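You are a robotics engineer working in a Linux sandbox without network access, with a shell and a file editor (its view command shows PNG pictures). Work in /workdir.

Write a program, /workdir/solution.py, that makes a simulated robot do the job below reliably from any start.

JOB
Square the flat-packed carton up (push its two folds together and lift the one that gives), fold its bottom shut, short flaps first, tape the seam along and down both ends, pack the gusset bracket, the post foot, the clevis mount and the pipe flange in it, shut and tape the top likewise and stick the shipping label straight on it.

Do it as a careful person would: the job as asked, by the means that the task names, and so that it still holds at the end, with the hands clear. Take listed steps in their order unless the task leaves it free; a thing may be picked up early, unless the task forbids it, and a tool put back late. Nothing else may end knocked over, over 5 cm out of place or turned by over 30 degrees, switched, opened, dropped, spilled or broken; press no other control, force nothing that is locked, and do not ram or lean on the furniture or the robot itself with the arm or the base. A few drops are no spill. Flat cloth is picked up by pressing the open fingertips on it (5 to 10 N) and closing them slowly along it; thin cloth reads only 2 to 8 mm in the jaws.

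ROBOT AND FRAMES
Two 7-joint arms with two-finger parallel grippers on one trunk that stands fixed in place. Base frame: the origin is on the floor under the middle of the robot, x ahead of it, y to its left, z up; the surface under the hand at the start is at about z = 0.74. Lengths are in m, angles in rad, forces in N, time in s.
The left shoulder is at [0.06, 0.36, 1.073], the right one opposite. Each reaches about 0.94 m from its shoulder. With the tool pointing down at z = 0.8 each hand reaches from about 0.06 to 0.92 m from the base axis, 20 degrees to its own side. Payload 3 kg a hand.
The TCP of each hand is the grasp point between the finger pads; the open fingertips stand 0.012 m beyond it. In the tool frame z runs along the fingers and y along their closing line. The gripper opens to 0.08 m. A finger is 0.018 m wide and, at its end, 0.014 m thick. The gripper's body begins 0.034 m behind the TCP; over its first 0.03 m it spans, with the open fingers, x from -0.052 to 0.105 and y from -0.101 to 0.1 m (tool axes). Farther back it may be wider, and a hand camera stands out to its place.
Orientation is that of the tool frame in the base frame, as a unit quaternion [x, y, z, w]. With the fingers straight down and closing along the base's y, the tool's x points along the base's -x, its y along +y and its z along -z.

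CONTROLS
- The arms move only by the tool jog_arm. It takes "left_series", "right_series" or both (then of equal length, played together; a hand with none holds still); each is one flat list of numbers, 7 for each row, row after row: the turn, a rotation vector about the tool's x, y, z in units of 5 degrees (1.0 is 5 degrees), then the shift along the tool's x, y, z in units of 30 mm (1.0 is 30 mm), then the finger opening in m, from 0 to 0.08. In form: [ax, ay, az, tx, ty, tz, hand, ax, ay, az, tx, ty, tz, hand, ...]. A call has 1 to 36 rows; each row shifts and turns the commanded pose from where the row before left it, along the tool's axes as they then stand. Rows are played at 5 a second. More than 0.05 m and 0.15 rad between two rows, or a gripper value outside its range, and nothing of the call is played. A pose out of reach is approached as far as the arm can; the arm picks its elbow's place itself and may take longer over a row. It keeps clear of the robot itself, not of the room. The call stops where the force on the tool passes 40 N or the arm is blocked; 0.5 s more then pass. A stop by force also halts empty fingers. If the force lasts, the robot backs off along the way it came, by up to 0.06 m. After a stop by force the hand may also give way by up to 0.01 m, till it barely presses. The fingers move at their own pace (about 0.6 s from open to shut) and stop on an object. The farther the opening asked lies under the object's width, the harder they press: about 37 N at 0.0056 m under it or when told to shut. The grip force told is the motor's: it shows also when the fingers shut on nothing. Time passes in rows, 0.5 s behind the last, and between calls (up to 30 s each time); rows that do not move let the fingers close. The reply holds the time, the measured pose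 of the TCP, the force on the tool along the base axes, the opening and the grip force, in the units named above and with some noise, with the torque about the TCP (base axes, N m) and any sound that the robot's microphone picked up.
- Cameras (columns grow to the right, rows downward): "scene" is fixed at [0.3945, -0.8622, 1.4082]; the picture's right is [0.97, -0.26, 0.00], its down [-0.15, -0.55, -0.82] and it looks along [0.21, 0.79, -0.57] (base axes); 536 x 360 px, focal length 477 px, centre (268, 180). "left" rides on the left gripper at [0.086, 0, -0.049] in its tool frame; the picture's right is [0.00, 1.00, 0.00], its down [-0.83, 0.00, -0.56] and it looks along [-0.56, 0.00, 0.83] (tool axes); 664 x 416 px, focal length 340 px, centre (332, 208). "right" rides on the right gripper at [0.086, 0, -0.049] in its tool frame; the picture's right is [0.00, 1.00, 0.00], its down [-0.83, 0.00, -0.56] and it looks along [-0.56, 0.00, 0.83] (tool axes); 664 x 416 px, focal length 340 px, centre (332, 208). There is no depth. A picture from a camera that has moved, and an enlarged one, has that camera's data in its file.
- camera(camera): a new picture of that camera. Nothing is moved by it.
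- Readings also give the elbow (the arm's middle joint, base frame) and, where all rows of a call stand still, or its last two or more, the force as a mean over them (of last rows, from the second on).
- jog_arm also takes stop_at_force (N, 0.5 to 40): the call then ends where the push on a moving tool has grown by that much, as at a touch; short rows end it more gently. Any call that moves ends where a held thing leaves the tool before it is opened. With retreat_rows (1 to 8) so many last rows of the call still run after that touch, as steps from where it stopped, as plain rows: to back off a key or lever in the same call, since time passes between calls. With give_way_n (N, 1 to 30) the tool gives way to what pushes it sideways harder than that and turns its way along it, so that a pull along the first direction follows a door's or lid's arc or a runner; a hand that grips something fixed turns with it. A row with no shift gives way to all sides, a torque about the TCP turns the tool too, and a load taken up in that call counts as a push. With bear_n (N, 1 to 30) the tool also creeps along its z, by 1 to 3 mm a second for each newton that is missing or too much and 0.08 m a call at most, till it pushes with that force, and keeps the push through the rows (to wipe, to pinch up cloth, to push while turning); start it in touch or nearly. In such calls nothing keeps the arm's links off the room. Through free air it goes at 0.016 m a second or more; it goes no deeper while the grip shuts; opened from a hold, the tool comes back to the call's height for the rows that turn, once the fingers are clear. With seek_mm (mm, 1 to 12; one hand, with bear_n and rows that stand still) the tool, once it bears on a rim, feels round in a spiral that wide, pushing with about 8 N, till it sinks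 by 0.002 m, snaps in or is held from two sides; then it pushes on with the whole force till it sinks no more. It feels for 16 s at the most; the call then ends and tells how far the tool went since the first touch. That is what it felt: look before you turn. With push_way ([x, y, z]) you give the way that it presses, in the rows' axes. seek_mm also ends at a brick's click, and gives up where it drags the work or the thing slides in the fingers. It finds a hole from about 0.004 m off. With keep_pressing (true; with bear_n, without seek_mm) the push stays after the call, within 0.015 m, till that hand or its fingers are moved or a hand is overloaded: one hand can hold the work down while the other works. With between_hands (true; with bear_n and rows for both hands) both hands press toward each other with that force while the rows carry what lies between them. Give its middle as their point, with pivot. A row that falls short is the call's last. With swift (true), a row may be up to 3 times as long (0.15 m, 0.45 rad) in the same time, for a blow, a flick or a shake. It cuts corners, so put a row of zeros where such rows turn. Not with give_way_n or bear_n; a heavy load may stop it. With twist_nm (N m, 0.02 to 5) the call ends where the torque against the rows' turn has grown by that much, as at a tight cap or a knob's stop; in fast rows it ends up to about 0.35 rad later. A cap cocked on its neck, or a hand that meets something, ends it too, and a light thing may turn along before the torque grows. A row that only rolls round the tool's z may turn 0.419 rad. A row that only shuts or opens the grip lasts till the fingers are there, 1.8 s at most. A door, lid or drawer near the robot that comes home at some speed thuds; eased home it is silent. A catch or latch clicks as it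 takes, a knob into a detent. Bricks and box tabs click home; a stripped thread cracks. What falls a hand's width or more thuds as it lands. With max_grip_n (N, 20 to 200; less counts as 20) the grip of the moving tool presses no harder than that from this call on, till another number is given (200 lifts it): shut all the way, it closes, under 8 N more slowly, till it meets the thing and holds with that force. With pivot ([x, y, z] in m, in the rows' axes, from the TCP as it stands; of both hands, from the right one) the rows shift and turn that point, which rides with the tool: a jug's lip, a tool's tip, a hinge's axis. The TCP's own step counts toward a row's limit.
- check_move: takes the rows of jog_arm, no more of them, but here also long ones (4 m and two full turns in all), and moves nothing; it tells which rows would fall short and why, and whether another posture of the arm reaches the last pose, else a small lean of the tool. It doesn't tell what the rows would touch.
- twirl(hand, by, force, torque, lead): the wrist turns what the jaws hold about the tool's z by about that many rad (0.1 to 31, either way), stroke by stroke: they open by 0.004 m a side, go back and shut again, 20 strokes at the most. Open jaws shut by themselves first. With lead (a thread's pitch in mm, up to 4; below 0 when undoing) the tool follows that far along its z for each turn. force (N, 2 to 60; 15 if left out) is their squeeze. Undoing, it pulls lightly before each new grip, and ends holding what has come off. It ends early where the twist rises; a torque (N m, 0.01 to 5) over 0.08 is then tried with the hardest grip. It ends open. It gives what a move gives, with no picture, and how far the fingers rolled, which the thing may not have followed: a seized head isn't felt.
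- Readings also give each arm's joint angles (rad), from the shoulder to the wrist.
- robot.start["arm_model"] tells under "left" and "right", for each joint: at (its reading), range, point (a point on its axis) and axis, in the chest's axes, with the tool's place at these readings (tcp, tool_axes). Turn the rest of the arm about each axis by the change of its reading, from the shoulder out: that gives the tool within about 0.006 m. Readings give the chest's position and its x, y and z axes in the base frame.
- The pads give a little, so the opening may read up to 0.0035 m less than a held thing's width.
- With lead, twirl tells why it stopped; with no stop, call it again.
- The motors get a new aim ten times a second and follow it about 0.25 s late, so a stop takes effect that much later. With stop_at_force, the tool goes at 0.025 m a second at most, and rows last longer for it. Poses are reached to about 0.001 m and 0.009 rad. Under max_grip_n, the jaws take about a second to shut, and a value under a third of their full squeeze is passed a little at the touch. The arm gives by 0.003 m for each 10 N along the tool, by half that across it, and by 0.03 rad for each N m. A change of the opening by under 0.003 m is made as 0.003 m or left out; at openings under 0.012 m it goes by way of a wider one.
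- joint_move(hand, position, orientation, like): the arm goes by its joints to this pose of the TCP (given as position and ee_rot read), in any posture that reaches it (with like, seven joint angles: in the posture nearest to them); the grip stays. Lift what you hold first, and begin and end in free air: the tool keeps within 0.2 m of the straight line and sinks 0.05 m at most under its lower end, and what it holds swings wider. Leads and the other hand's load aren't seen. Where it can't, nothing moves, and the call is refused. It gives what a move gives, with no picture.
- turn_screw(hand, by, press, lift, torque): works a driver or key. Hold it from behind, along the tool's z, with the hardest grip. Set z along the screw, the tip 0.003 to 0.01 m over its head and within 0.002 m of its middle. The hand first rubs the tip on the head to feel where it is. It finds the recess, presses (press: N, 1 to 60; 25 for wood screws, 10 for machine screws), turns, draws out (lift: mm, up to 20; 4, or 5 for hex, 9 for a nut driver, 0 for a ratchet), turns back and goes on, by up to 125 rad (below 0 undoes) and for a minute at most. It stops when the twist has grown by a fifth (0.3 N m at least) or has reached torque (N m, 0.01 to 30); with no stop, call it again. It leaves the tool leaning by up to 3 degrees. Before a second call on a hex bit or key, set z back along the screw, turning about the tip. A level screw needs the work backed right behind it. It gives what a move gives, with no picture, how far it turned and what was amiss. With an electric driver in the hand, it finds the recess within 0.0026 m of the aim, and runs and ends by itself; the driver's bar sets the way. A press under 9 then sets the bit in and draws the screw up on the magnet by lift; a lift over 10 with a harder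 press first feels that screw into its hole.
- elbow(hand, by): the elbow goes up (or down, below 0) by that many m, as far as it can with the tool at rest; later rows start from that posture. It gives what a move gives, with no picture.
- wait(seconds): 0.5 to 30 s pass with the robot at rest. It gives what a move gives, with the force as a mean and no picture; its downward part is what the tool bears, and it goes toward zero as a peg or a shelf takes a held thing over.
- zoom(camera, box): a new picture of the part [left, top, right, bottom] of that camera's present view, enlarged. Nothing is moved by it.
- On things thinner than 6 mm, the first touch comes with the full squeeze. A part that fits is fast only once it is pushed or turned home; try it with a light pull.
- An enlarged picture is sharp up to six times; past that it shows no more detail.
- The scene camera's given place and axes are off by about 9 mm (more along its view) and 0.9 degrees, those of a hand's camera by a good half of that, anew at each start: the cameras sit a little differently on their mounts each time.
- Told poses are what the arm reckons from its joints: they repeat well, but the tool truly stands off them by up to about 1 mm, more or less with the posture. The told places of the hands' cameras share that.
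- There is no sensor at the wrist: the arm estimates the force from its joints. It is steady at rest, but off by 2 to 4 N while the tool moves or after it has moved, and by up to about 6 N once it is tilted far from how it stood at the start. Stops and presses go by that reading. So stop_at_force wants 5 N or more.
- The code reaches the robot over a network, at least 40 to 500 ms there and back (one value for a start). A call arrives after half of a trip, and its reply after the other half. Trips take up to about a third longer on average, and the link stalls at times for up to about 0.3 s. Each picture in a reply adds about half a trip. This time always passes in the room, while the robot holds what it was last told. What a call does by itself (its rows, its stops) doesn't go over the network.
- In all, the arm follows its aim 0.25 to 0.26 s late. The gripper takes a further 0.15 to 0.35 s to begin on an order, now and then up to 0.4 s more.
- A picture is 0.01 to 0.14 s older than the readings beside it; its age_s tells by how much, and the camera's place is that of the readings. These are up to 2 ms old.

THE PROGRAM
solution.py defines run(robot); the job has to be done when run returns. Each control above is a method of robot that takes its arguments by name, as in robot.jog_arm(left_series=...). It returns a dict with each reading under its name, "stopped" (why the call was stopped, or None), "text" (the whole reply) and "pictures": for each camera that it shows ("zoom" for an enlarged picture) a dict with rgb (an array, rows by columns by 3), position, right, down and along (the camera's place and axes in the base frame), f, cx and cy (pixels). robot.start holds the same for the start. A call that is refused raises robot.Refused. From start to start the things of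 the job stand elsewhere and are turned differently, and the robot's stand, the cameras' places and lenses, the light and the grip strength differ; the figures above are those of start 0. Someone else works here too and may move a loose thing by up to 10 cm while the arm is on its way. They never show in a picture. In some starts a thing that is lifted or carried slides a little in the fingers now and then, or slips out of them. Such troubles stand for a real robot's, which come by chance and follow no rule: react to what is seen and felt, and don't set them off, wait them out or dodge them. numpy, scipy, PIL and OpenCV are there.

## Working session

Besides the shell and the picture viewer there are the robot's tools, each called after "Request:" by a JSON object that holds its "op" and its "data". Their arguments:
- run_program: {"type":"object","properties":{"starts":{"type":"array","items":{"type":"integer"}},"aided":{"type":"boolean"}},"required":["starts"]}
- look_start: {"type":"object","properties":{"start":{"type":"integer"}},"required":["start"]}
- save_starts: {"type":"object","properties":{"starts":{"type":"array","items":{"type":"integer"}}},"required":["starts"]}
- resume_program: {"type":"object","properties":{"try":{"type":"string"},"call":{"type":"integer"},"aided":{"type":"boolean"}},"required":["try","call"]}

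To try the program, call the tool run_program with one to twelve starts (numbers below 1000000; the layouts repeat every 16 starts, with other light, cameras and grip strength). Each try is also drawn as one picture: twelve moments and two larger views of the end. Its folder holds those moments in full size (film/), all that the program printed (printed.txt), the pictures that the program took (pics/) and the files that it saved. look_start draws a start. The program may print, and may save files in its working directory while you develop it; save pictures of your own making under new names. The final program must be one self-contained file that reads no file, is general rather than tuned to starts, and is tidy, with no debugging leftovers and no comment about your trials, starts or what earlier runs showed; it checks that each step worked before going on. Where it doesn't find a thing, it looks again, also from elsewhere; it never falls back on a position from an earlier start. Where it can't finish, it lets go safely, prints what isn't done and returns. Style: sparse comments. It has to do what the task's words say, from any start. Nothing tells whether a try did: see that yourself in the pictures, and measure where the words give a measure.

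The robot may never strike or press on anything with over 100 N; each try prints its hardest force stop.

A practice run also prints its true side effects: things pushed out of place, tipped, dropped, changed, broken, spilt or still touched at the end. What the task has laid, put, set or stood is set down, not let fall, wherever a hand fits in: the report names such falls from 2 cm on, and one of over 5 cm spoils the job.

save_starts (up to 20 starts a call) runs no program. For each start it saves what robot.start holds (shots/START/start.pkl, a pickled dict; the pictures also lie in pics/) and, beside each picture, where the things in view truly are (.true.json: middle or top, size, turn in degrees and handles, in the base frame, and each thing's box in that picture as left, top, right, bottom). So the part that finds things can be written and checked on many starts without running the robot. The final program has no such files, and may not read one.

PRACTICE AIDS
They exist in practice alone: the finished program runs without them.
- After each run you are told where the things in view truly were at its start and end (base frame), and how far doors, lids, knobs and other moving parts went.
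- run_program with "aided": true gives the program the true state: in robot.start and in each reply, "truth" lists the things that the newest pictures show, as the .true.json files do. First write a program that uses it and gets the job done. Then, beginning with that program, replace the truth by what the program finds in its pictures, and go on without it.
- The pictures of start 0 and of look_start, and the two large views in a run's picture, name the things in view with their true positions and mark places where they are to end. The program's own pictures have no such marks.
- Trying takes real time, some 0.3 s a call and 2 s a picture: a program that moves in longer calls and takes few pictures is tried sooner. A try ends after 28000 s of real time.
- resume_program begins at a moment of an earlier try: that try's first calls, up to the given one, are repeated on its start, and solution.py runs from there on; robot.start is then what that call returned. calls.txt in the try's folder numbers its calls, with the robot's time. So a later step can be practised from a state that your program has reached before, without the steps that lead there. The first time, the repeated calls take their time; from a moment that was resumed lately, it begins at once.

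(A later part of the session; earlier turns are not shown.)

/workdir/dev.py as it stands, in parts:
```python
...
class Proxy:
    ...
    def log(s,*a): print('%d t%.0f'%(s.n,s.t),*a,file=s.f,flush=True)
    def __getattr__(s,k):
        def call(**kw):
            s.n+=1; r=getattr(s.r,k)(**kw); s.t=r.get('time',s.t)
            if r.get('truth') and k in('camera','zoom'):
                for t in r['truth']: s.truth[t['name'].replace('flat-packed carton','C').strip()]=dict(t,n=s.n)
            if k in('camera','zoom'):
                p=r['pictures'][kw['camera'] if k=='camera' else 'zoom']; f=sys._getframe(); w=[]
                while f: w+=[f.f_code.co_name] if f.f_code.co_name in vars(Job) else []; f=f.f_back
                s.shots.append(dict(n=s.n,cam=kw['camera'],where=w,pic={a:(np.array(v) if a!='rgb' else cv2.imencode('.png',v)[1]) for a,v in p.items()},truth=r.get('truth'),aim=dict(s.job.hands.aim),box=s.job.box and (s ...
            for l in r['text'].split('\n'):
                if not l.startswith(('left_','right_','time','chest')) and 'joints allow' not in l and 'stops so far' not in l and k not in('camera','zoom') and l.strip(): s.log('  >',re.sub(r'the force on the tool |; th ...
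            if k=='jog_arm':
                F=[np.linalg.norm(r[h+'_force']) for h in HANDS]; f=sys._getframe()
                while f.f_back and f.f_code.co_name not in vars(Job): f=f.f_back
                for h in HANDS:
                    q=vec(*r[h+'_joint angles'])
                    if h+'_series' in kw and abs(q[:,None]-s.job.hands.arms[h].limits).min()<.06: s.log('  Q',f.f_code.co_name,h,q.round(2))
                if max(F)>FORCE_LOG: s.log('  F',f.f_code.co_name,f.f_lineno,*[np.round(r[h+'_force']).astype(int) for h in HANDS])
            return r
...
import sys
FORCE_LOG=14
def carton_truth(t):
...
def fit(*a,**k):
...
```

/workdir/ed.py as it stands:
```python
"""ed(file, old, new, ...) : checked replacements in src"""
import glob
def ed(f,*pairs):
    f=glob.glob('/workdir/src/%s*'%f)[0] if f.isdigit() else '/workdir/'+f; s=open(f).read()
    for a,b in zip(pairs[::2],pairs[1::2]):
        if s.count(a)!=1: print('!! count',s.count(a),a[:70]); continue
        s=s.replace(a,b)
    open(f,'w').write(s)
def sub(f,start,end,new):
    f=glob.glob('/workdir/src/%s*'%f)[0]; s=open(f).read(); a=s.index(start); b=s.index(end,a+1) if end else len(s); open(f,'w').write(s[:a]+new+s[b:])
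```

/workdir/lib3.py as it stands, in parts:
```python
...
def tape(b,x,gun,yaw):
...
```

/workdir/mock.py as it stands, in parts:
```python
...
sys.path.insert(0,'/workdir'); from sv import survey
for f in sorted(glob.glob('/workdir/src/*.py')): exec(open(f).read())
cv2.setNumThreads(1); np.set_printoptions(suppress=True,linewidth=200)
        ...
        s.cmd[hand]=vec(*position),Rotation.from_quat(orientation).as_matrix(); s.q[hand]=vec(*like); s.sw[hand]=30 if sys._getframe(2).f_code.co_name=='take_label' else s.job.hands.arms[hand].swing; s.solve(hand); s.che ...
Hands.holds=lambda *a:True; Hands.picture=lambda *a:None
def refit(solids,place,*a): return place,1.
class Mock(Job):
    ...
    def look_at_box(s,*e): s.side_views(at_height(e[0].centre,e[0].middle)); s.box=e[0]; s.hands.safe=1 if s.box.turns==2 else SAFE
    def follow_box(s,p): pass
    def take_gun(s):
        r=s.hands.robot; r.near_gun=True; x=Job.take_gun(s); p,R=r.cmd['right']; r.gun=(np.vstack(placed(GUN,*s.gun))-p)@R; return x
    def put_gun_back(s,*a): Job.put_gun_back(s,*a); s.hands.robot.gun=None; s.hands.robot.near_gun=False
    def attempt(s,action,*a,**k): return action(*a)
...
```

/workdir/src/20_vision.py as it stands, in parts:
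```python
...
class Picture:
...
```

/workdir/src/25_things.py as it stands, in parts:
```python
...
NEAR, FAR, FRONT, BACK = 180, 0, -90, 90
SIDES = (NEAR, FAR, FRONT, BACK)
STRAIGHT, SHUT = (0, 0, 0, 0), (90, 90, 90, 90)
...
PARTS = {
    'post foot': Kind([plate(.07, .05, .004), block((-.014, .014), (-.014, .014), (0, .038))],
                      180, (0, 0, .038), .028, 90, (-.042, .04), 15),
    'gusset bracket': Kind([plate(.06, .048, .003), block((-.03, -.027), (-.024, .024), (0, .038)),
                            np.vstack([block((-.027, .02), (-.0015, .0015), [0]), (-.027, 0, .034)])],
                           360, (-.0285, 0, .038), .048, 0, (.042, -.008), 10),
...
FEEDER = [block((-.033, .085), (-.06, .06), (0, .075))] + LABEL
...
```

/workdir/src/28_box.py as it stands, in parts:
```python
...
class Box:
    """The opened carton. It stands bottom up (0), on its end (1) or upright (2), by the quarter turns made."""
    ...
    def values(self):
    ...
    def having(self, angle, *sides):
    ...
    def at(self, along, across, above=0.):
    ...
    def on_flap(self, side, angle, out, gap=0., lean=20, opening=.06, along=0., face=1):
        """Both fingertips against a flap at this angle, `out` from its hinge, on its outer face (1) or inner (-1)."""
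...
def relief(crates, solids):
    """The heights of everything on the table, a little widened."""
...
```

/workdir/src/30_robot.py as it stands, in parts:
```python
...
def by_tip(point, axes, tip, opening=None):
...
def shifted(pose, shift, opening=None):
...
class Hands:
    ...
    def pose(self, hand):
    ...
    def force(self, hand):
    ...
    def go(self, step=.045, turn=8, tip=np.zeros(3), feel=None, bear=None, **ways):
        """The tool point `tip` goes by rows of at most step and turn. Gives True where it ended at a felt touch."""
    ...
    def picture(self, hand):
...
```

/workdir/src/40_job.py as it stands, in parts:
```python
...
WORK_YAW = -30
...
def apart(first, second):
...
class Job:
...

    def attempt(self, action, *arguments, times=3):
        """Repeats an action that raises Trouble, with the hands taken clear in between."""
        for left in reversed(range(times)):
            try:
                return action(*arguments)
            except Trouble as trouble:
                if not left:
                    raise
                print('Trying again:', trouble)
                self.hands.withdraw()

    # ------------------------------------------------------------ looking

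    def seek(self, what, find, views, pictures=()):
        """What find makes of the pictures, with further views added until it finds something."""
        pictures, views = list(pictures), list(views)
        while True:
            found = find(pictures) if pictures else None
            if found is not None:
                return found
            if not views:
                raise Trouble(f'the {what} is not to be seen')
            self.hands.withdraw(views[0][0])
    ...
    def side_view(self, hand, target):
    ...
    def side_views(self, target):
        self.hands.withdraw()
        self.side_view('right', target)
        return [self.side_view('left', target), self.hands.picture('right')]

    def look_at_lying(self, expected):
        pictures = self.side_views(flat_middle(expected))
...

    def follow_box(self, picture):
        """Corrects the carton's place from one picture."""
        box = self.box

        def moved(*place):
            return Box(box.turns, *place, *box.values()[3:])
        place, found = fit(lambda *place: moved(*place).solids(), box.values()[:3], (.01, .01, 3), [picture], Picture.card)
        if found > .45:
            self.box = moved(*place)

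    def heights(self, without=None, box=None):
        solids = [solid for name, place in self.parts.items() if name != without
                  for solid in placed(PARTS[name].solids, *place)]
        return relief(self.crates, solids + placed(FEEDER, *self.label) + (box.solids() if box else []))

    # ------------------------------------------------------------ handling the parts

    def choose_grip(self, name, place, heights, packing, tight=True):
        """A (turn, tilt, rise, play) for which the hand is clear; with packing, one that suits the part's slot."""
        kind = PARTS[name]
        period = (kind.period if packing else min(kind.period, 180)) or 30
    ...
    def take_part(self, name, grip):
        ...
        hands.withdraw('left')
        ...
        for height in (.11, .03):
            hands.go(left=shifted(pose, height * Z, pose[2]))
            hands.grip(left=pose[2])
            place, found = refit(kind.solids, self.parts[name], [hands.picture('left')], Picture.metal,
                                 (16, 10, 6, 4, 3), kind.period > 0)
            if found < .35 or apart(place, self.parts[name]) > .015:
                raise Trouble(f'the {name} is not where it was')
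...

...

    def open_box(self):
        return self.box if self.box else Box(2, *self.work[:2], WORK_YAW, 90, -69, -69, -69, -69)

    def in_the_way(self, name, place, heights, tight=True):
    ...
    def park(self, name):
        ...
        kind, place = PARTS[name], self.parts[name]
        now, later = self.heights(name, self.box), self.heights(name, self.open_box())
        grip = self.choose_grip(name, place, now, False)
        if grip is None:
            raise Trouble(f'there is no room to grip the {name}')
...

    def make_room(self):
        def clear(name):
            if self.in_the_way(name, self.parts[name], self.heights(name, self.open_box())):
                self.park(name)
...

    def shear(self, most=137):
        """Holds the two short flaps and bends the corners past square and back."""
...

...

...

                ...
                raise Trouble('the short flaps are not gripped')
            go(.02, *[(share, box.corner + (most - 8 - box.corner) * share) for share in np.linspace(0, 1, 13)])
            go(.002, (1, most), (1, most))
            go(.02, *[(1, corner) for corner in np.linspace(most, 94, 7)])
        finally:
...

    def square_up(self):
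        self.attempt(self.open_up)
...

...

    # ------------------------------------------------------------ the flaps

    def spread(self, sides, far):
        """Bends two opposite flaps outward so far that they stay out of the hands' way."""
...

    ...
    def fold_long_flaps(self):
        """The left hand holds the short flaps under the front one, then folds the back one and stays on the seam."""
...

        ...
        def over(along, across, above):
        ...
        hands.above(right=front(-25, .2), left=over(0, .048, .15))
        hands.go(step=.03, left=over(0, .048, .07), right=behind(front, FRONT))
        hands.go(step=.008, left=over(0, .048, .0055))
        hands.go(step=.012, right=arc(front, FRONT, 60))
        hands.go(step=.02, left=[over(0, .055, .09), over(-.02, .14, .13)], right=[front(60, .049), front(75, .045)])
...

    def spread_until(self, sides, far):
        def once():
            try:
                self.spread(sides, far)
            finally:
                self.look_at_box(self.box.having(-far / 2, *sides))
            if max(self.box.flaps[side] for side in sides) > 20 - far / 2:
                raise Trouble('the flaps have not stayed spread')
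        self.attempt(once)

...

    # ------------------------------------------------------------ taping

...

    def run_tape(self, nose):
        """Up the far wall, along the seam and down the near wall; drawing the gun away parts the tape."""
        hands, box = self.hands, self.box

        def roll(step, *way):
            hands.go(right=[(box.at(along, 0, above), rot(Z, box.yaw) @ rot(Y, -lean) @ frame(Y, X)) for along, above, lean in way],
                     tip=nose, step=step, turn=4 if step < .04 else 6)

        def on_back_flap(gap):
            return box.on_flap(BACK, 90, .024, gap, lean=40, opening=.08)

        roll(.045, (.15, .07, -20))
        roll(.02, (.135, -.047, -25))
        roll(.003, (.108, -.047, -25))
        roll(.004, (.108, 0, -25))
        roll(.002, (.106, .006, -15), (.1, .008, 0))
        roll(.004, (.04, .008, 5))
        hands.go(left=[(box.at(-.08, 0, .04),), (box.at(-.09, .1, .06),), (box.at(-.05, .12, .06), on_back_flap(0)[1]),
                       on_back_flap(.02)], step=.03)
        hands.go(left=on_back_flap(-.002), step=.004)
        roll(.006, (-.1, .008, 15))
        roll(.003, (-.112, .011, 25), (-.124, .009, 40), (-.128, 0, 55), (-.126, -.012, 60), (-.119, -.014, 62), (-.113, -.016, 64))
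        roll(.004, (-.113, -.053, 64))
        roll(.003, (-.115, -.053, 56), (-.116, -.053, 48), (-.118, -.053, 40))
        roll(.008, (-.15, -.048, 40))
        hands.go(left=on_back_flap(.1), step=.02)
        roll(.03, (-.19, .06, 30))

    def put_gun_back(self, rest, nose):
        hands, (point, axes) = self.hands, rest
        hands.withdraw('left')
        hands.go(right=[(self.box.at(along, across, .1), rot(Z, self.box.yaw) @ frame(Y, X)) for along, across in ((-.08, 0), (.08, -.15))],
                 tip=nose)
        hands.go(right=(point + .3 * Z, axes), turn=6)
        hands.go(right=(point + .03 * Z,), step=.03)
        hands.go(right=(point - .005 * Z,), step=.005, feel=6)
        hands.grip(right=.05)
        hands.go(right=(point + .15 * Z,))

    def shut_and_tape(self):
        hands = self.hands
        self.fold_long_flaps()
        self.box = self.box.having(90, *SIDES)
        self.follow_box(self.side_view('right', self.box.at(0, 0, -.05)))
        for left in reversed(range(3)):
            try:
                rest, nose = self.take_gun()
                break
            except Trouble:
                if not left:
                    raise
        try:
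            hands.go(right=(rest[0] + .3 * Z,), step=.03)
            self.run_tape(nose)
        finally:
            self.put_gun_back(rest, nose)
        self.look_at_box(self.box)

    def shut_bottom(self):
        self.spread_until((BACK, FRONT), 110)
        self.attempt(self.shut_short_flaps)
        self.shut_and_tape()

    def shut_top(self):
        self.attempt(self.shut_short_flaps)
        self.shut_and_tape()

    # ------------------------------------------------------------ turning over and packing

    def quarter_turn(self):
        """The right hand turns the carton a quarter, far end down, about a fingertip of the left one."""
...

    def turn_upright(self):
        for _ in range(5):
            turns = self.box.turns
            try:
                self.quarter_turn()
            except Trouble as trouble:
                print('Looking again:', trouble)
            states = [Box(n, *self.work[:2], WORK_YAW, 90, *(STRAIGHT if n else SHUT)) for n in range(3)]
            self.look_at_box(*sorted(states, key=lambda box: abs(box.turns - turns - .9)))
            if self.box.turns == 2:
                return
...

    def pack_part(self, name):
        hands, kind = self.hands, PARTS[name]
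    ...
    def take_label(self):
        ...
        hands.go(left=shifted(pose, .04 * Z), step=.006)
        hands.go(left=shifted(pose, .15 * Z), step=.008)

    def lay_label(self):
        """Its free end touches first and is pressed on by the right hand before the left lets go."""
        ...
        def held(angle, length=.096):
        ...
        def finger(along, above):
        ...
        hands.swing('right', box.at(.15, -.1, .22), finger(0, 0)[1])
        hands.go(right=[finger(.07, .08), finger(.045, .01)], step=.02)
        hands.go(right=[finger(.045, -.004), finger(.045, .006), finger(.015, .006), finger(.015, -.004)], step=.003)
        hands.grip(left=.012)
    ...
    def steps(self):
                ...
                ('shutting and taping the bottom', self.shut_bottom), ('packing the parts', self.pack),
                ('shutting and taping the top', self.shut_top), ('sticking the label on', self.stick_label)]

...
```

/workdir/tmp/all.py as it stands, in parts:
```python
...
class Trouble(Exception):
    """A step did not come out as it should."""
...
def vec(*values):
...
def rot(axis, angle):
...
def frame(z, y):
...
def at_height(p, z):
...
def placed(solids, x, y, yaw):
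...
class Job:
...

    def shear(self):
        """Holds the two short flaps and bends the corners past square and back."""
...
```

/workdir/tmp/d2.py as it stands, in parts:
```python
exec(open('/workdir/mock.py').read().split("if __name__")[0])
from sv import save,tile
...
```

Request:
{"op": "resume_program", "data": {"try": "049_start5", "call": 158, "aided": true}}

```text
start 5: the program ran to its end; ended at 378 s after 49 calls; force stops 0; side effects: none; picture: runs/050_start5/film.png
truly, at the start (base frame, m): flat-packed carton middle [0.608, -0.165, 0.742], turned -91.0 degrees; gusset bracket middle [0.487, 0.012, 0.759], turned 154.0 degrees; flat-packed carton inside top [0.563, -0.164, 0.818], turned -91.0 degrees; post foot middle [0.556, 0.195, 0.759], turned -58.0 degrees; clevis mount middle [0.679, 0.214, 0.759], turned -8.0 degrees; pipe flange middle [0.575, 0.102, 0.758], turned -161.0 degrees; shipping label middle [0.7, 0.11, 0.815], turned -90.0 degrees; flat-packed carton left wall middle [0.608, -0.134, 0.748], turned to 2.0 degrees (shut 90.0, open 0.0); flat-packed carton left top flap middle [0.693, -0.135, 0.748], turned to 0.0 degrees (shut 90.0, open 0.0); flat-packed carton front top flap middle [0.697, -0.166, 0.742], turned to 0.0 degrees (shut 90.0, open 0.0); small crate middle [0.66, 0.38, 0.777], turned 1.0 degrees; flat-packed carton left bottom flap middle [0.523, -0.134, 0.748], turned to 0.0 degrees (shut 90.0, open 0.0); flat-packed carton back wall middle [0.606, -0.314, 0.751], turned to 178.0 degrees (shut 90.0, open 0.0); flat-packed carton front bottom flap middle [0.519, -0.164, 0.742], turned to 0.0 degrees (shut 90.0, open 0.0); flat-packed carton back top flap middle [0.695, -0.315,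 0.751], turned to 0.0 degrees (shut 90.0, open 0.0); label feeder middle [0.726, 0.11, 0.777], turned -90.0 degrees
truly, at the end (base frame, m): flat-packed carton middle [0.553, -0.246, 0.866], turned -25.0 degrees; gusset bracket middle [0.479, 0.06, 0.759], turned 47.0 degrees; flat-packed carton inside top [0.585, -0.177, 0.911], turned -25.0 degrees; post foot middle [0.556, 0.195, 0.759], turned -58.0 degrees; clevis mount middle [0.509, 0.135, 0.759], turned 0.0 degrees; pipe flange middle [0.575, 0.102, 0.758], turned -161.0 degrees; shipping label middle [0.7, 0.108, 0.815], turned -89.0 degrees; flat-packed carton back bottom flap middle [0.635, -0.081, 0.94], turned to -53.9 degrees (shut 90.0, open 0.0); flat-packed carton left bottom flap middle [0.52, -0.147, 0.932], turned to 60.0 degrees (shut 90.0, open 0.0); flat-packed carton front bottom flap middle [0.54, -0.275, 0.939], turned to -55.1 degrees (shut 90.0, open 0.0); flat-packed carton left wall middle [0.49, -0.132, 0.866], turned to 88.2 degrees (shut 90.0, open 0.0); flat-packed carton back wall middle [0.622, -0.109, 0.866], turned to 91.8 degrees (shut 90.0, open 0.0); flat-packed carton right bottom flap middle [0.654, -0.207, 0.931], turned to 62.2 degrees (shut 90.0, open 0.0); red tape gun middle [0.614, -0.523, 0.769], turned 5.0 degrees; flat-packed carton right wall middle [0.684, -0.222, 0.866], turned to 88.2 degrees (shut 90.0, open 0.0); flat-packed carton left top flap middle [0.49, -0.132, 0.782], turned to -1.3 degrees (shut 90.0, open 0.0)
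truly, parts that move: flat-packed carton left wall turns from 90 (shut) to 0 (open) degrees: 2 at the start, 2 to 134.6 on the way, 88.2 at the end; flat-packed carton left top flap turns from 90 (shut) to 0 (open) degrees: 0 at the start, -1.3 to 0 on the way, -1.3 at the end; flat-packed carton front top flap turns from 90 (shut) to 0 (open) degrees: 0 at the start, 0 to 0.9 on the way, 0.2 at the end; flat-packed carton left bottom flap turns from 90 (shut) to 0 (open) degrees: 0 at the start, -9.7 to 117.8 on the way, 60 at the end; flat-packed carton back wall turns from 90 (shut) to 0 (open) degrees: 178 at the start, 45.4 to 178 on the way, 91.8 at the end; flat-packed carton front bottom flap turns from 90 (shut) to 0 (open) degrees: 0 at the start, -108.7 to 0.1 on the way, -55.1 at the end; flat-packed carton back top flap turns from 90 (shut) to 0 (open) degrees: 0 at the start, -0.4 to 1.4 on the way, 0.3 at the end; flat-packed carton back bottom flap turns from 90 (shut) to 0 (open) degrees: 0 at the start, -106.6 to 0 on the way, -53.9 at the end
```

Request:
{"op": "resume_program", "data": {"try": "049_start2", "call": 123, "aided": true}}

```text
start 2: the program ran to its end; ended at 291 s after 50 calls; force stops 0; side effects: none; picture: runs/051_start2/film.png
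truly, at the start (base frame, m): flat-packed carton middle [0.728, -0.143, 0.742], turned -98.0 degrees; gusset bracket middle [0.659, 0.039, 0.759], turned -94.0 degrees; flat-packed carton inside top [0.684, -0.137, 0.818], turned -98.0 degrees; post foot middle [0.636, 0.136, 0.759], turned -84.0 degrees; clevis mount middle [0.77, 0.068, 0.759], turned 177.0 degrees; pipe flange middle [0.744, 0.152, 0.758], turned -90.0 degrees; shipping label middle [0.881, 0.11, 0.815], turned -74.0 degrees; flat-packed carton back bottom flap middle [0.618, -0.279, 0.751], turned to 0.0 degrees (shut 90.0, open 0.0); flat-packed carton right bottom flap middle [0.617, -0.309, 0.744], turned to -0.0 degrees (shut 90.0, open 0.0); flat-packed carton front bottom flap middle [0.64, -0.13, 0.742], turned to 0.0 degrees (shut 90.0, open 0.0); flat-packed carton left bottom flap middle [0.648, -0.101, 0.748], turned to 0.0 degrees (shut 90.0, open 0.0); flat-packed carton back wall middle [0.706, -0.292, 0.751], turned to 178.0 degrees (shut 90.0, open 0.0); flat-packed carton left wall middle [0.732, -0.113, 0.748], turned to 2.0 degrees (shut 90.0, open 0.0); small crate middle [0.81, 0.38, 0.777], turned 1.0 degrees; flat-packed carton back top flap middle [0.794, -0.304, 0.751], turned to 0.0 degrees (shut 90.0, open 0.0); flat-packed carton front top flap middle [0.816, -0.156, 0.742], turned to 0.0 degrees (shut 90.0, open 0.0)
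truly, at the end (base frame, m): flat-packed carton middle [0.597, -0.228, 0.866], turned -27.0 degrees; gusset bracket middle [0.661, 0.225, 0.759], turned 0.0 degrees; flat-packed carton inside top [0.632, -0.159, 0.911], turned -27.0 degrees; post foot middle [0.636, 0.136, 0.759], turned -84.0 degrees; clevis mount middle [0.77, 0.068, 0.759], turned 177.0 degrees; pipe flange middle [0.744, 0.152, 0.758], turned -90.0 degrees; shipping label middle [0.881, 0.11, 0.815], turned -74.0 degrees; flat-packed carton back bottom flap middle [0.683, -0.065, 0.94], turned to -52.5 degrees (shut 90.0, open 0.0); flat-packed carton left bottom flap middle [0.568, -0.127, 0.932], turned to 60.4 degrees (shut 90.0, open 0.0); flat-packed carton front bottom flap middle [0.583, -0.255, 0.939], turned to -54.9 degrees (shut 90.0, open 0.0); flat-packed carton left wall middle [0.538, -0.111, 0.866], turned to 89.0 degrees (shut 90.0, open 0.0); flat-packed carton back wall middle [0.67, -0.092, 0.866], turned to 91.0 degrees (shut 90.0, open 0.0); flat-packed carton right bottom flap middle [0.699, -0.193, 0.931], turned to 61.6 degrees (shut 90.0, open 0.0); flat-packed carton right wall middle [0.729, -0.208, 0.866], turned to 89.0 degrees (shut 90.0, open 0.0); flat-packed carton left top flap middle [0.538, -0.111, 0.782], turned to -1.2 degrees (shut 90.0, open 0.0); flat-packed carton back top flap middle [0.669, -0.092, 0.778], turned to 0.5 degrees (shut 90.0, open 0.0)
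truly, parts that move: flat-packed carton back bottom flap turns from 90 (shut) to 0 (open) degrees: 0 at the start, -104.9 to 0.3 on the way, -52.5 at the end; flat-packed carton right bottom flap turns from 90 (shut) to 0 (open) degrees: -0 at the start, -9.9 to 121.1 on the way, 61.6 at the end; flat-packed carton front bottom flap turns from 90 (shut) to 0 (open) degrees: 0 at the start, -109.3 to 0.1 on the way, -54.9 at the end; flat-packed carton left bottom flap turns from 90 (shut) to 0 (open) degrees: 0 at the start, -9.7 to 118.8 on the way, 60.4 at the end; flat-packed carton back wall turns from 90 (shut) to 0 (open) degrees: 178 at the start, 45 to 178 on the way, 91 at the end; flat-packed carton left wall turns from 90 (shut) to 0 (open) degrees: 2 at the start, 2 to 135 on the way, 89 at the end; flat-packed carton back top flap turns from 90 (shut) to 0 (open) degrees: 0 at the start, -0.1 to 0.6 on the way, 0.5 at the end; flat-packed carton front top flap turns from 90 (shut) to 0 (open) degrees: 0 at the start, 0 to 2 on the way, 0.5 at the end
```

Request:
{"op": "resume_program", "data": {"try": "049_start14", "call": 140, "aided": true}}

```text
start 14: the program ran to its end; ended at 329 s after 50 calls; force stops 0; side effects: none; picture: runs/052_start14/film.png
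truly, at the start (base frame, m): flat-packed carton middle [0.54, -0.125, 0.742], turned -90.0 degrees; gusset bracket middle [0.389, 0.055, 0.759], turned 108.0 degrees; flat-packed carton inside top [0.495, -0.125, 0.818], turned -90.0 degrees; post foot middle [0.435, 0.19, 0.759], turned -96.0 degrees; clevis mount middle [0.52, 0.044, 0.759], turned -106.0 degrees; pipe flange middle [0.547, 0.165, 0.758], turned 87.0 degrees; shipping label middle [0.65, 0.11, 0.815], turned -90.0 degrees; flat-packed carton back wall middle [0.54, -0.275, 0.751], turned to 178.0 degrees (shut 90.0, open 0.0); flat-packed carton right wall middle [0.54, -0.305, 0.744], turned to 2.0 degrees (shut 90.0, open 0.0); flat-packed carton back bottom flap middle [0.451, -0.275, 0.751], turned to 0.0 degrees (shut 90.0, open 0.0); flat-packed carton back top flap middle [0.629, -0.275, 0.751], turned to 0.0 degrees (shut 90.0, open 0.0); label feeder middle [0.676, 0.11, 0.777], turned -90.0 degrees; flat-packed carton right bottom flap middle [0.455, -0.305, 0.744], turned to -0.0 degrees (shut 90.0, open 0.0); flat-packed carton left wall middle [0.54, -0.095, 0.748], turned to 2.0 degrees (shut 90.0, open 0.0); flat-packed carton front bottom flap middle [0.451, -0.125, 0.742], turned to 0.0 degrees (shut 90.0, open 0.0); flat-packed carton front top flap middle [0.629, -0.125, 0.742], turned to 0.0 degrees (shut 90.0, open 0.0)
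truly, at the end (base frame, m): flat-packed carton middle [0.535, -0.249, 0.866], turned -30.0 degrees; flat-packed carton inside top [0.574, -0.182, 0.911], turned -30.0 degrees; post foot middle [0.435, 0.19, 0.759], turned -96.0 degrees; shipping label middle [0.65, 0.11, 0.815], turned -90.0 degrees; flat-packed carton back bottom flap middle [0.632, -0.091, 0.94], turned to -53.9 degrees (shut 90.0, open 0.0); flat-packed carton left bottom flap middle [0.512, -0.148, 0.932], turned to 60.9 degrees (shut 90.0, open 0.0); flat-packed carton front bottom flap middle [0.52, -0.276, 0.939], turned to -54.5 degrees (shut 90.0, open 0.0); flat-packed carton left wall middle [0.483, -0.13, 0.866], turned to 87.7 degrees (shut 90.0, open 0.0); flat-packed carton back wall middle [0.617, -0.118, 0.866], turned to 92.3 degrees (shut 90.0, open 0.0); flat-packed carton right bottom flap middle [0.64, -0.219, 0.931], turned to 61.6 degrees (shut 90.0, open 0.0); flat-packed carton right wall middle [0.669, -0.237, 0.866], turned to 87.7 degrees (shut 90.0, open 0.0); red tape gun middle [0.564, -0.523, 0.769], turned 5.0 degrees; flat-packed carton left top flap middle [0.483, -0.13, 0.782], turned to -1.3 degrees (shut 90.0, open 0.0); label feeder middle [0.676, 0.11, 0.777], turned -90.0 degrees; flat-packed carton back top flap middle [0.616, -0.119, 0.778], turned to 0.8 degrees (shut 90.0, open 0.0); flat-packed carton right top flap middle [0.668, -0.236, 0.782], turned to 0.9 degrees (shut 90.0, open 0.0)
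truly, parts that move: flat-packed carton back wall turns from 90 (shut) to 0 (open) degrees: 178 at the start, 45 to 178 on the way, 92.3 at the end; flat-packed carton right wall turns from 90 (shut) to 0 (open) degrees: 2 at the start, 2 to 135 on the way, 87.7 at the end; flat-packed carton back bottom flap turns from 90 (shut) to 0 (open) degrees: 0 at the start, -106.9 to 0 on the way, -53.9 at the end; flat-packed carton back top flap turns from 90 (shut) to 0 (open) degrees: 0 at the start, -0.4 to 0.9 on the way, 0.8 at the end; flat-packed carton right bottom flap turns from 90 (shut) to 0 (open) degrees: -0 at the start, -10 to 121 on the way, 61.6 at the end; flat-packed carton left wall turns from 90 (shut) to 0 (open) degrees: 2 at the start, 2 to 135 on the way, 87.7 at the end; flat-packed carton front bottom flap turns from 90 (shut) to 0 (open) degrees: 0 at the start, -108.5 to 0.4 on the way, -54.5 at the end; flat-packed carton front top flap turns from 90 (shut) to 0 (open) degrees: 0 at the start, 0 to 2.1 on the way, 0.2 at the end
```

```bash
cd /workdir; for d in $(ls -d runs/* | tail -3); do echo $d; cut -c1-200 $d/log.txt; done
```

```text
runs/050_start5
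158 t286 shear 136
177 t322 look_at_box 0 [ 0.5873 -0.1742] [-28  90   0   0   0  -3] [0.77] | C[ 0.551 -0.242  0.866] y-27 t90 bB:-2 bw:92 lw:88 rw:88 
177 t322 spread [ 90 -90] 110
192 t352 look_at_box 0 [ 0.5893 -0.1776] [-27  86  -1  -1 -54 -54] [0.88] | C[ 0.549 -0.243  0.866] y-27 t90 bB:-54 bw:96 fB:-55 lw:84 rw:84 
192 t352 fold_short_flaps
206 t376 look_at_box 0 [ 0.5871 -0.1774] [-25  90  61  61 -54 -54] [0.89] | C[ 0.553 -0.246  0.866] y-25 t90 bB:-54 bw:92 fB:-55 lB:60 lw:88 rB:62 rw:88 
206 t376 DONE
runs/051_start2
123 t204 shear 139
142 t238 look_at_box 0 [ 0.6301 -0.154 ] [-30  93   0  -1   0  -2] [0.83] | C[ 0.596 -0.222  0.866] y-29 t90 bw:89 lw:91 rw:91 
142 t238 spread [ 90 -90] 110
157 t263 look_at_box 0 [ 0.6333 -0.1593] [-28  86  -2  -2 -55 -53] [0.88] | C[ 0.593 -0.224  0.866] y-28 t90 bB:-53 bw:95 fB:-55 lw:85 rw:85 
157 t263 fold_short_flaps
172 t289 look_at_box 0 [ 0.6318 -0.1589] [-27  90  64  60 -54 -53] [0.88] | C[ 0.597 -0.228  0.866] y-27 t90 bB:-52 bw:91 fB:-55 lB:60 lw:89 rB:62 rw:89 
172 t289 DONE
runs/052_start14
140 t236 shear 142
159 t272 look_at_box 0 [ 0.572  -0.1796] [-31  93   0  -1   0   0] [0.83] | C[ 0.536 -0.248  0.866] y-30 t90 bw:88 lw:92 rw:92 
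159 t272 spread [ 90 -90] 110
174 t302 look_at_box 0 [ 0.5759 -0.1828] [-31  89   0  -1 -53 -54] [0.89] | C[ 0.534 -0.248  0.866] y-30 t90 bB:-54 bw:93 fB:-55 lw:87 rw:87 
174 t302 fold_short_flaps
189 t327 look_at_box 0 [ 0.5761 -0.1834] [-30  89  61  61 -53 -54] [0.85] | C[ 0.535 -0.249  0.866] y-30 t90 bB:-54 bw:92 fB:-54 lB:61 lw:88 rB:62 rw:88 
189 t327 DONE
```

```bash
cd /workdir
cat > tmp/p.py <<'EOF'
import sys; sys.path.insert(0,'/workdir')
from ed import *
sub('40','    def attempt(self','    # ------------------------------------------------------------ looking','''    def attempt(self, action, *arguments, times=3):
        for left in reversed(range(times)):
            try:
                return action(*arguments)
            except Trouble as trouble:
                if not left:
                    raise
                print('Trying again:', trouble)

    def work_on_box(self, action, expected, fault, times=3):
        """Acts and measures the carton, again and again while fault(pictures) names something amiss."""
        def once():
            try:
                action()
            except Trouble as trouble:
                print('Interrupted:', trouble)
            amiss = fault(self.look_at_box(*expected()))
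            if amiss:
                raise Trouble(amiss)
        self.attempt(once, times=times)

''')
sub('40','    def follow_box(self','    # ------------------------------------------------------------ handling','''    def follow_box(self, *pictures):
        """Corrects the carton's place while a hand is busy."""
        box = self.box

        def moved(*place):
            return Box(box.turns, *place, *box.values()[3:])
        place, found = fit(lambda *place: moved(*place).solids(), box.values()[:3], (.01, .01, 3), pictures, Picture.card)
        if found < .4:
            raise Trouble('the carton is not where it was')
        self.box = moved(*place)

    def heights(self, without, *boxes):
        solids = [solid for name, place in self.parts.items() if name != without
                  for solid in placed(PARTS[name].solids, *place)]
        solids += [solid for box in boxes if box for solid in box.solids()]
        return relief(self.crates, solids + placed(FEEDER, *self.label))

''')
ed('40','''            hands.go(left=shifted(pose, height * Z, pose[2]))
            hands.grip(left=pose[2])
''','''            hands.go(left=[shifted(pose, height * Z, pose[2])] * 3)
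''','if found < .35 or apart(place, self.parts[name]) > .015:','if found < .25 or apart(place, self.parts[name]) > .012:',
'''    def open_box(self):
        return self.box if self.box else Box(2, *self.work[:2], WORK_YAW, 90, -69, -69, -69, -69)
''','''    def open_boxes(self):
        """Wherever the carton may stand while it is packed."""
        return [self.box] if self.box else [Box(2, *self.work[:2] + (ahead, .02), WORK_YAW, 90, -69, -69, -69, -69)
                                            for ahead in (-.02, 0, .015)]
''','''self.heights(name, self.box), self.heights(name, self.open_box())
        grip = self.choose_grip(name, place, now, False)
''','''self.heights(name, self.box), self.heights(name, *self.open_boxes())
        grip = self.choose_grip(name, place, now, False)
        if grip is None and self.box:
            grip = self.choose_grip(name, place, self.heights(name, self.box.having(-125, *SIDES)), False)
''','self.heights(name, self.open_box())):','self.heights(name, *self.open_boxes())):',
'def shear(self, most=137):','def shear(self):','(most - 8 - box.corner)','(130 - box.corner)','go(.002, (1, most), (1, most))','go(.002, *[(1, 142)] * 3)','np.linspace(most, 94, 7)','np.linspace(142, 94, 7)')
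sub('40','    def square_up(self','    # ------------------------------------------------------------ the flaps','''    def out_of_square(self, pictures=None):
        box = self.box
        return ((not 86 < box.corner < 98 or apart(box.centre, self.work) > .025 or abs(box.yaw - WORK_YAW) > 7)
                and 'the carton does not stand square on the work place')

    def bend_square(self):
        self.work_on_box(self.shear, lambda: [Box(0, *self.work[:2], WORK_YAW, 90, *self.box.values()[4:]), self.box],
                         self.out_of_square)

    def square_up(self):
        self.attempt(self.open_up)
        self.attempt(self.stand_up)
        self.bend_square()

''')
sub('40','    def spread_until(self','    # ------------------------------------------------------------ taping','''    def spread_until(self, sides, far):
        self.work_on_box(lambda: self.spread(sides, far), lambda: [self.box.having(-far / 2, *sides), self.box],
                         lambda _: max(self.box.flaps[side] for side in sides) > 20 - far / 2 and 'a flap is not spread')

    def shut_short_flaps(self):
        self.work_on_box(self.fold_short_flaps, lambda: [self.box.having(60, NEAR, FAR), self.box],
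                         lambda _: min(self.box.flaps[NEAR], self.box.flaps[FAR]) < 30 and 'a short flap is not folded')

''')
ed('40','''        hands.go(step=.008, left=over(0, .048, .0055))
''','''        if box.flaps[BACK] < 0:
            hands.go(step=.008, left=over(0, .048, .0055))
''','''        hands.go(step=.03, left=over(0, .048, .07), right''','''        hands.go(step=.03, left=over(0, .048, .07 if box.flaps[BACK] < 0 else .1), right''')
sub('40','    def run_tape(self','    def put_gun_back(','''    def run_tape(self, nose):
        """Up the far wall, along the seam and down the near wall, where tilting the gun cuts the tape."""
        hands, box = self.hands, self.box
        ahead, shift = rot(Z, box.yaw) @ X, np.zeros(3)

        def roll(step, *way):
            hands.go(right=[(box.at(along, 0, above) + shift, rot(Z, box.yaw) @ rot(Y, -lean) @ frame(Y, X))
                            for along, above, lean in way], tip=nose, step=step, turn=4 if step < .04 else 6)

        def press_on_wall(along, above, lean):
            inward = -np.sign(along) * ahead
            for _ in range(5):
                roll(.003, (along, above, lean))
                give = (by_tip(*hands.aim['right'][:2], -nose)[0] - by_tip(*hands.pose('right'), -nose)[0]) @ inward
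                shift[:] += inward * (.006 - give)
                if give > .0035:
                    return
            raise Trouble('the roller does not meet the wall')

        def press_on_top(unloaded):
            for _ in range(4):
                roll(.002, (.095, .008, 0))
                load = hands.force('right')[2] - unloaded
                if 4 < load < 15:
                    return
                shift[2] += np.clip((load - 9) / 3500, -.003, .005)

        def on_back_flap(gap):
            return shifted(box.on_flap(BACK, 90, .024, gap, lean=40), at_height(shift, 0), .08)

        roll(.045, (.15, .07, -20))
        roll(.02, (.135, -.047, -25))
        unloaded = hands.force('right')[2]
        press_on_wall(.108, -.047, -25)
        roll(.004, (.108, 0, -25))
        roll(.002, (.106, .006, -15), (.1, .008, 0))
        press_on_top(unloaded)
        roll(.004, (.04, .008, 5))
        hands.go(left=[(box.at(-.08, 0, .04),), (box.at(-.09, .1, .06),), (box.at(-.05, .12, .06), on_back_flap(0)[1]),
                       on_back_flap(.02)], step=.03)
        hands.go(left=on_back_flap(-.002), step=.004)
        roll(.006, (-.1, .008, 15))
        roll(.003, (-.112, .011, 25), (-.124, .009, 40), (-.129, 0, 52), (-.126, -.012, 56), (-.119, -.014, 58))
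        press_on_wall(-.113, -.016, 58)
        roll(.004, (-.113, -.053, 58))
        roll(.003, (-.115, -.053, 53), (-.116, -.053, 47), (-.118, -.053, 40))
        roll(.008, (-.15, -.048, 40))
        hands.go(left=on_back_flap(.1), step=.02)
        roll(.03, (-.17, .06, 25))

''')
sub('40','    def shut_and_tape(self','    # ------------------------------------------------------------ turning over','''    def shut_and_tape(self):
        hands = self.hands
        self.fold_long_flaps()
        self.box = self.box.having(90, *SIDES)
        self.follow_box(self.side_view('right', self.box.at(0, 0, -.05)))
        hands.picture('left')
        rest, nose = self.attempt(self.take_gun)
        hands.picture('right')
        try:
            hands.go(right=(rest[0] + .3 * Z,), step=.03)
            hands.picture('right')
            self.run_tape(nose)
            hands.picture('right')
        finally:
            self.put_gun_back(rest, nose)

    def untaped(self, pictures):
        return min(self.box.flaps[FRONT], self.box.flaps[BACK]) < 75 and 'the long flaps are not held shut'

    def shut(self):
        self.shut_short_flaps()
        self.work_on_box(self.shut_and_tape, lambda: [self.box.having(90, *SIDES), self.box.having(45, *SIDES), self.box],
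                         self.untaped)

    def shut_bottom(self):
        self.spread_until((BACK, FRONT), 110)
        if self.out_of_square():
            self.bend_square()
        self.shut()

''')
sub('40','    def turn_upright(self','    def pack_part(','''    def turn_upright(self):
        def expected():
            states = [Box(n, *self.work[:2], WORK_YAW, 90, *(STRAIGHT if n else SHUT)) for n in range(3)]
            return sorted(states, key=lambda box: abs(box.turns - self.box.turns - .9))

        while self.box.turns < 2:
            turns = self.box.turns
            self.work_on_box(self.quarter_turn, expected, lambda _: self.box.turns <= turns and 'the carton has not turned')

''')
ed('40',"('shutting and taping the top', self.shut_top)","('shutting and taping the top', self.shut)",
'''        hands.go(left=shifted(pose, .15 * Z), step=.008)
''','''        hands.go(left=shifted(pose, .15 * Z), step=.008)
        hands.picture('left')
''','''        hands.picture('right')
        hands.go(left=[held(angle)''','''        hands.picture('right')
        hands.picture('left')
        hands.go(left=[held(angle)''','''        hands.go(right=[finger(.07, .08), finger(.045, .01)], step=.02)
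''','''        hands.picture('right')
        hands.go(right=[finger(.07, .08), finger(.045, .01)], step=.02)
''')
ed('dev.py',"                if max(F)>FORCE_LOG:","""                if f.f_code.co_name=='run_tape' and 'right_series' in kw and TAPE_LOG:
                    g=sys._getframe()
                    while g.f_back is not f: g=g.f_back
                    b=s.job.box; M=rot(Z,b.yaw).T; p=vec(*r['right_position'])+Rotation.from_quat(r['right_ee_rot']).as_matrix()@f.f_locals['nose']
                    if g.f_code.co_name!='roll' or TAPE_LOG>1: s.log('  T',g.f_code.co_name,(M@(p-b.at(0,0))*1000).round().astype(int),'shift',(M@f.f_locals['shift']*1000).round().astype(int),'F',(M@r['right_force']).round().astype(int),(M@r['left_force']).round().astype(int))
                if max(F)>FORCE_LOG:""","FORCE_LOG=14","FORCE_LOG=17; TAPE_LOG=1",
"""and 'joints allow' not in l""","""and 'joints allow' not in l and not('as much as was asked' in l and sys._getframe(3).f_code.co_name in('set_down','stand_up','put_gun_back'))""")
EOF
python3 tmp/p.py; ./build.py; SKIP='take_label. l-feeder|fold_long_flaps. arms|lay_label2 arms|straight|-j[0-9]' ; sed -i 's/def follow_box(s,p): pass/def follow_box(s,*p): pass\n    def work_on_box(s,action,expected,fault,times=3): action(); s.look_at_box(*expected())/' mock.py; sed -i "s/^Hands.holds=/Hands.force=lambda *a:vec(0,0,0)\nHands.holds=/" mock.py; python3 - <<'EOF'
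import re
s=open('/workdir/mock.py').read()
s=s.replace("for f in sorted(glob.glob('/workdir/src/*.py')): exec(open(f).read())","for f in sorted(glob.glob('/workdir/src/*.py')): exec(open(f).read().replace('if give > .0035','give=.006; shift[:]=0\\n                if give > .0035').replace('if 4 < load < 15','if 1'))")
open('/workdir/mock.py','w').write(s)
EOF
time timeout 550 python3 mock.py
```

```text
76157
0 t904 work[ 0.59 -0.18] moved clev(0.46 0.05)>(0.47 0.06) guss(0.48 -0.09)>(0.45 0.26)
   set_down l-crate 1, quarter_turn1 l-feeder -16
1 t864 work[ 0.59 -0.16] moved 
   take_part2 l-crate 2, take_part2 l-feeder 3
2 t920 work[ 0.63 -0.15] moved post(0.64 0.14)>(0.64 0.14) clev(0.77 0.07)>(0.77 0.08) guss(0.66 0.04)>(0.59 0.21)
   run_tape0 r-miss -11, fold_short_flaps2 r-miss -4, run_tape2 r-miss -3
3 t925 work[ 0.62 -0.17] moved post(0.53 0.08)>(0.55 0.09) clev(0.70 0.04)>(0.65 0.10) guss(0.56 -0.01)>(0.57 0.16)
   take_part l-feeder -13, quarter_turn1 l-feeder 1
4 t906 work[ 0.6  -0.18] moved guss(0.53 0.03)>(0.55 0.16) clev(0.63 -0.03)>(0.67 0.18)
   take_part l-feeder 0, quarter_turn1 l-feeder 1
5 t903 work[ 0.59 -0.18] moved clev(0.68 0.21)>(0.50 0.14) guss(0.49 0.01)>(0.44 0.20)
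   take_part l-crate 2, take_part l-feeder -13, take_part2 l-miss -13
6 t904 work[ 0.62 -0.17] moved clev(0.68 -0.03)>(0.61 0.09) guss(0.57 -0.10)>(0.57 0.22)
   take_part l-feeder 2, quarter_turn1 l-feeder 0
7 t904 work[ 0.63 -0.15] moved guss(0.59 0.07)>(0.59 0.27) clev(0.72 0.07)>(0.60 0.34)
   set_down l-crate 1, fold_short_flaps2 r-miss -6
8 t904 work[ 0.61 -0.17] moved guss(0.57 0.01)>(0.54 0.06) clev(0.67 -0.03)>(0.76 0.14)
   unfold r-gun -12, take_part2 l-crate 3
9 t901 work[ 0.6  -0.18] moved clev(0.64 0.04)>(0.64 0.09) guss(0.53 0.01)>(0.52 0.04)
   take_part l-feeder 2, set_down l-feeder -5, shut_and_tape0 r-crate -44, put_gun_back0 r-crate -80, take_part2 l-feeder 0, shut_and_tape2 r-crate -44, put_gun_back2 r-crate -80
10 t902 work[ 0.6  -0.18] moved guss(0.52 0.03)>(0.51 0.04) clev(0.64 0.02)>(0.60 0.09)
   quarter_turn1 l-feeder 1
11 t899 work[ 0.6  -0.18] moved guss(0.64 0.06)>(0.66 0.10) pipe(0.54 0.02)>(0.53 0.06)
   take_part l-feeder 2, take_gun0 r-crate 2, put_gun_back0 r-crate -3, take_part2 l-crate 0, take_gun2 r-crate 2, put_gun_back2 r-crate -3
12 t880 work[ 0.57 -0.14] moved guss(0.54 0.11)>(0.53 0.15)
   run_tape0 r-miss -5, take_part2 l-feeder 1
13 t905 work[ 0.59 -0.18] moved guss(0.52 0.06)>(0.57 0.12) clev(0.64 0.05)>(0.49 0.08)
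   take_part l-feeder 0
14 t902 work[ 0.58 -0.18] moved guss(0.39 0.06)>(0.40 0.08) clev(0.52 0.04)>(0.48 0.08)
   spread2 r-poster 9, take_part2 l-feeder 1, fold_short_flaps2 r-poster 1, run_tape2 r-poster 4
15 t900 work[ 0.59 -0.18] moved clev(0.57 0.08)>(0.57 0.09) guss(0.49 0.03)>(0.48 0.22)
   take_part l-feeder 2, set_down l-feeder -5, carry2 l-miss -2, take_part2 l-miss -14
real	0m49.955s
user	1m36.162s
sys	0m0.475s
```

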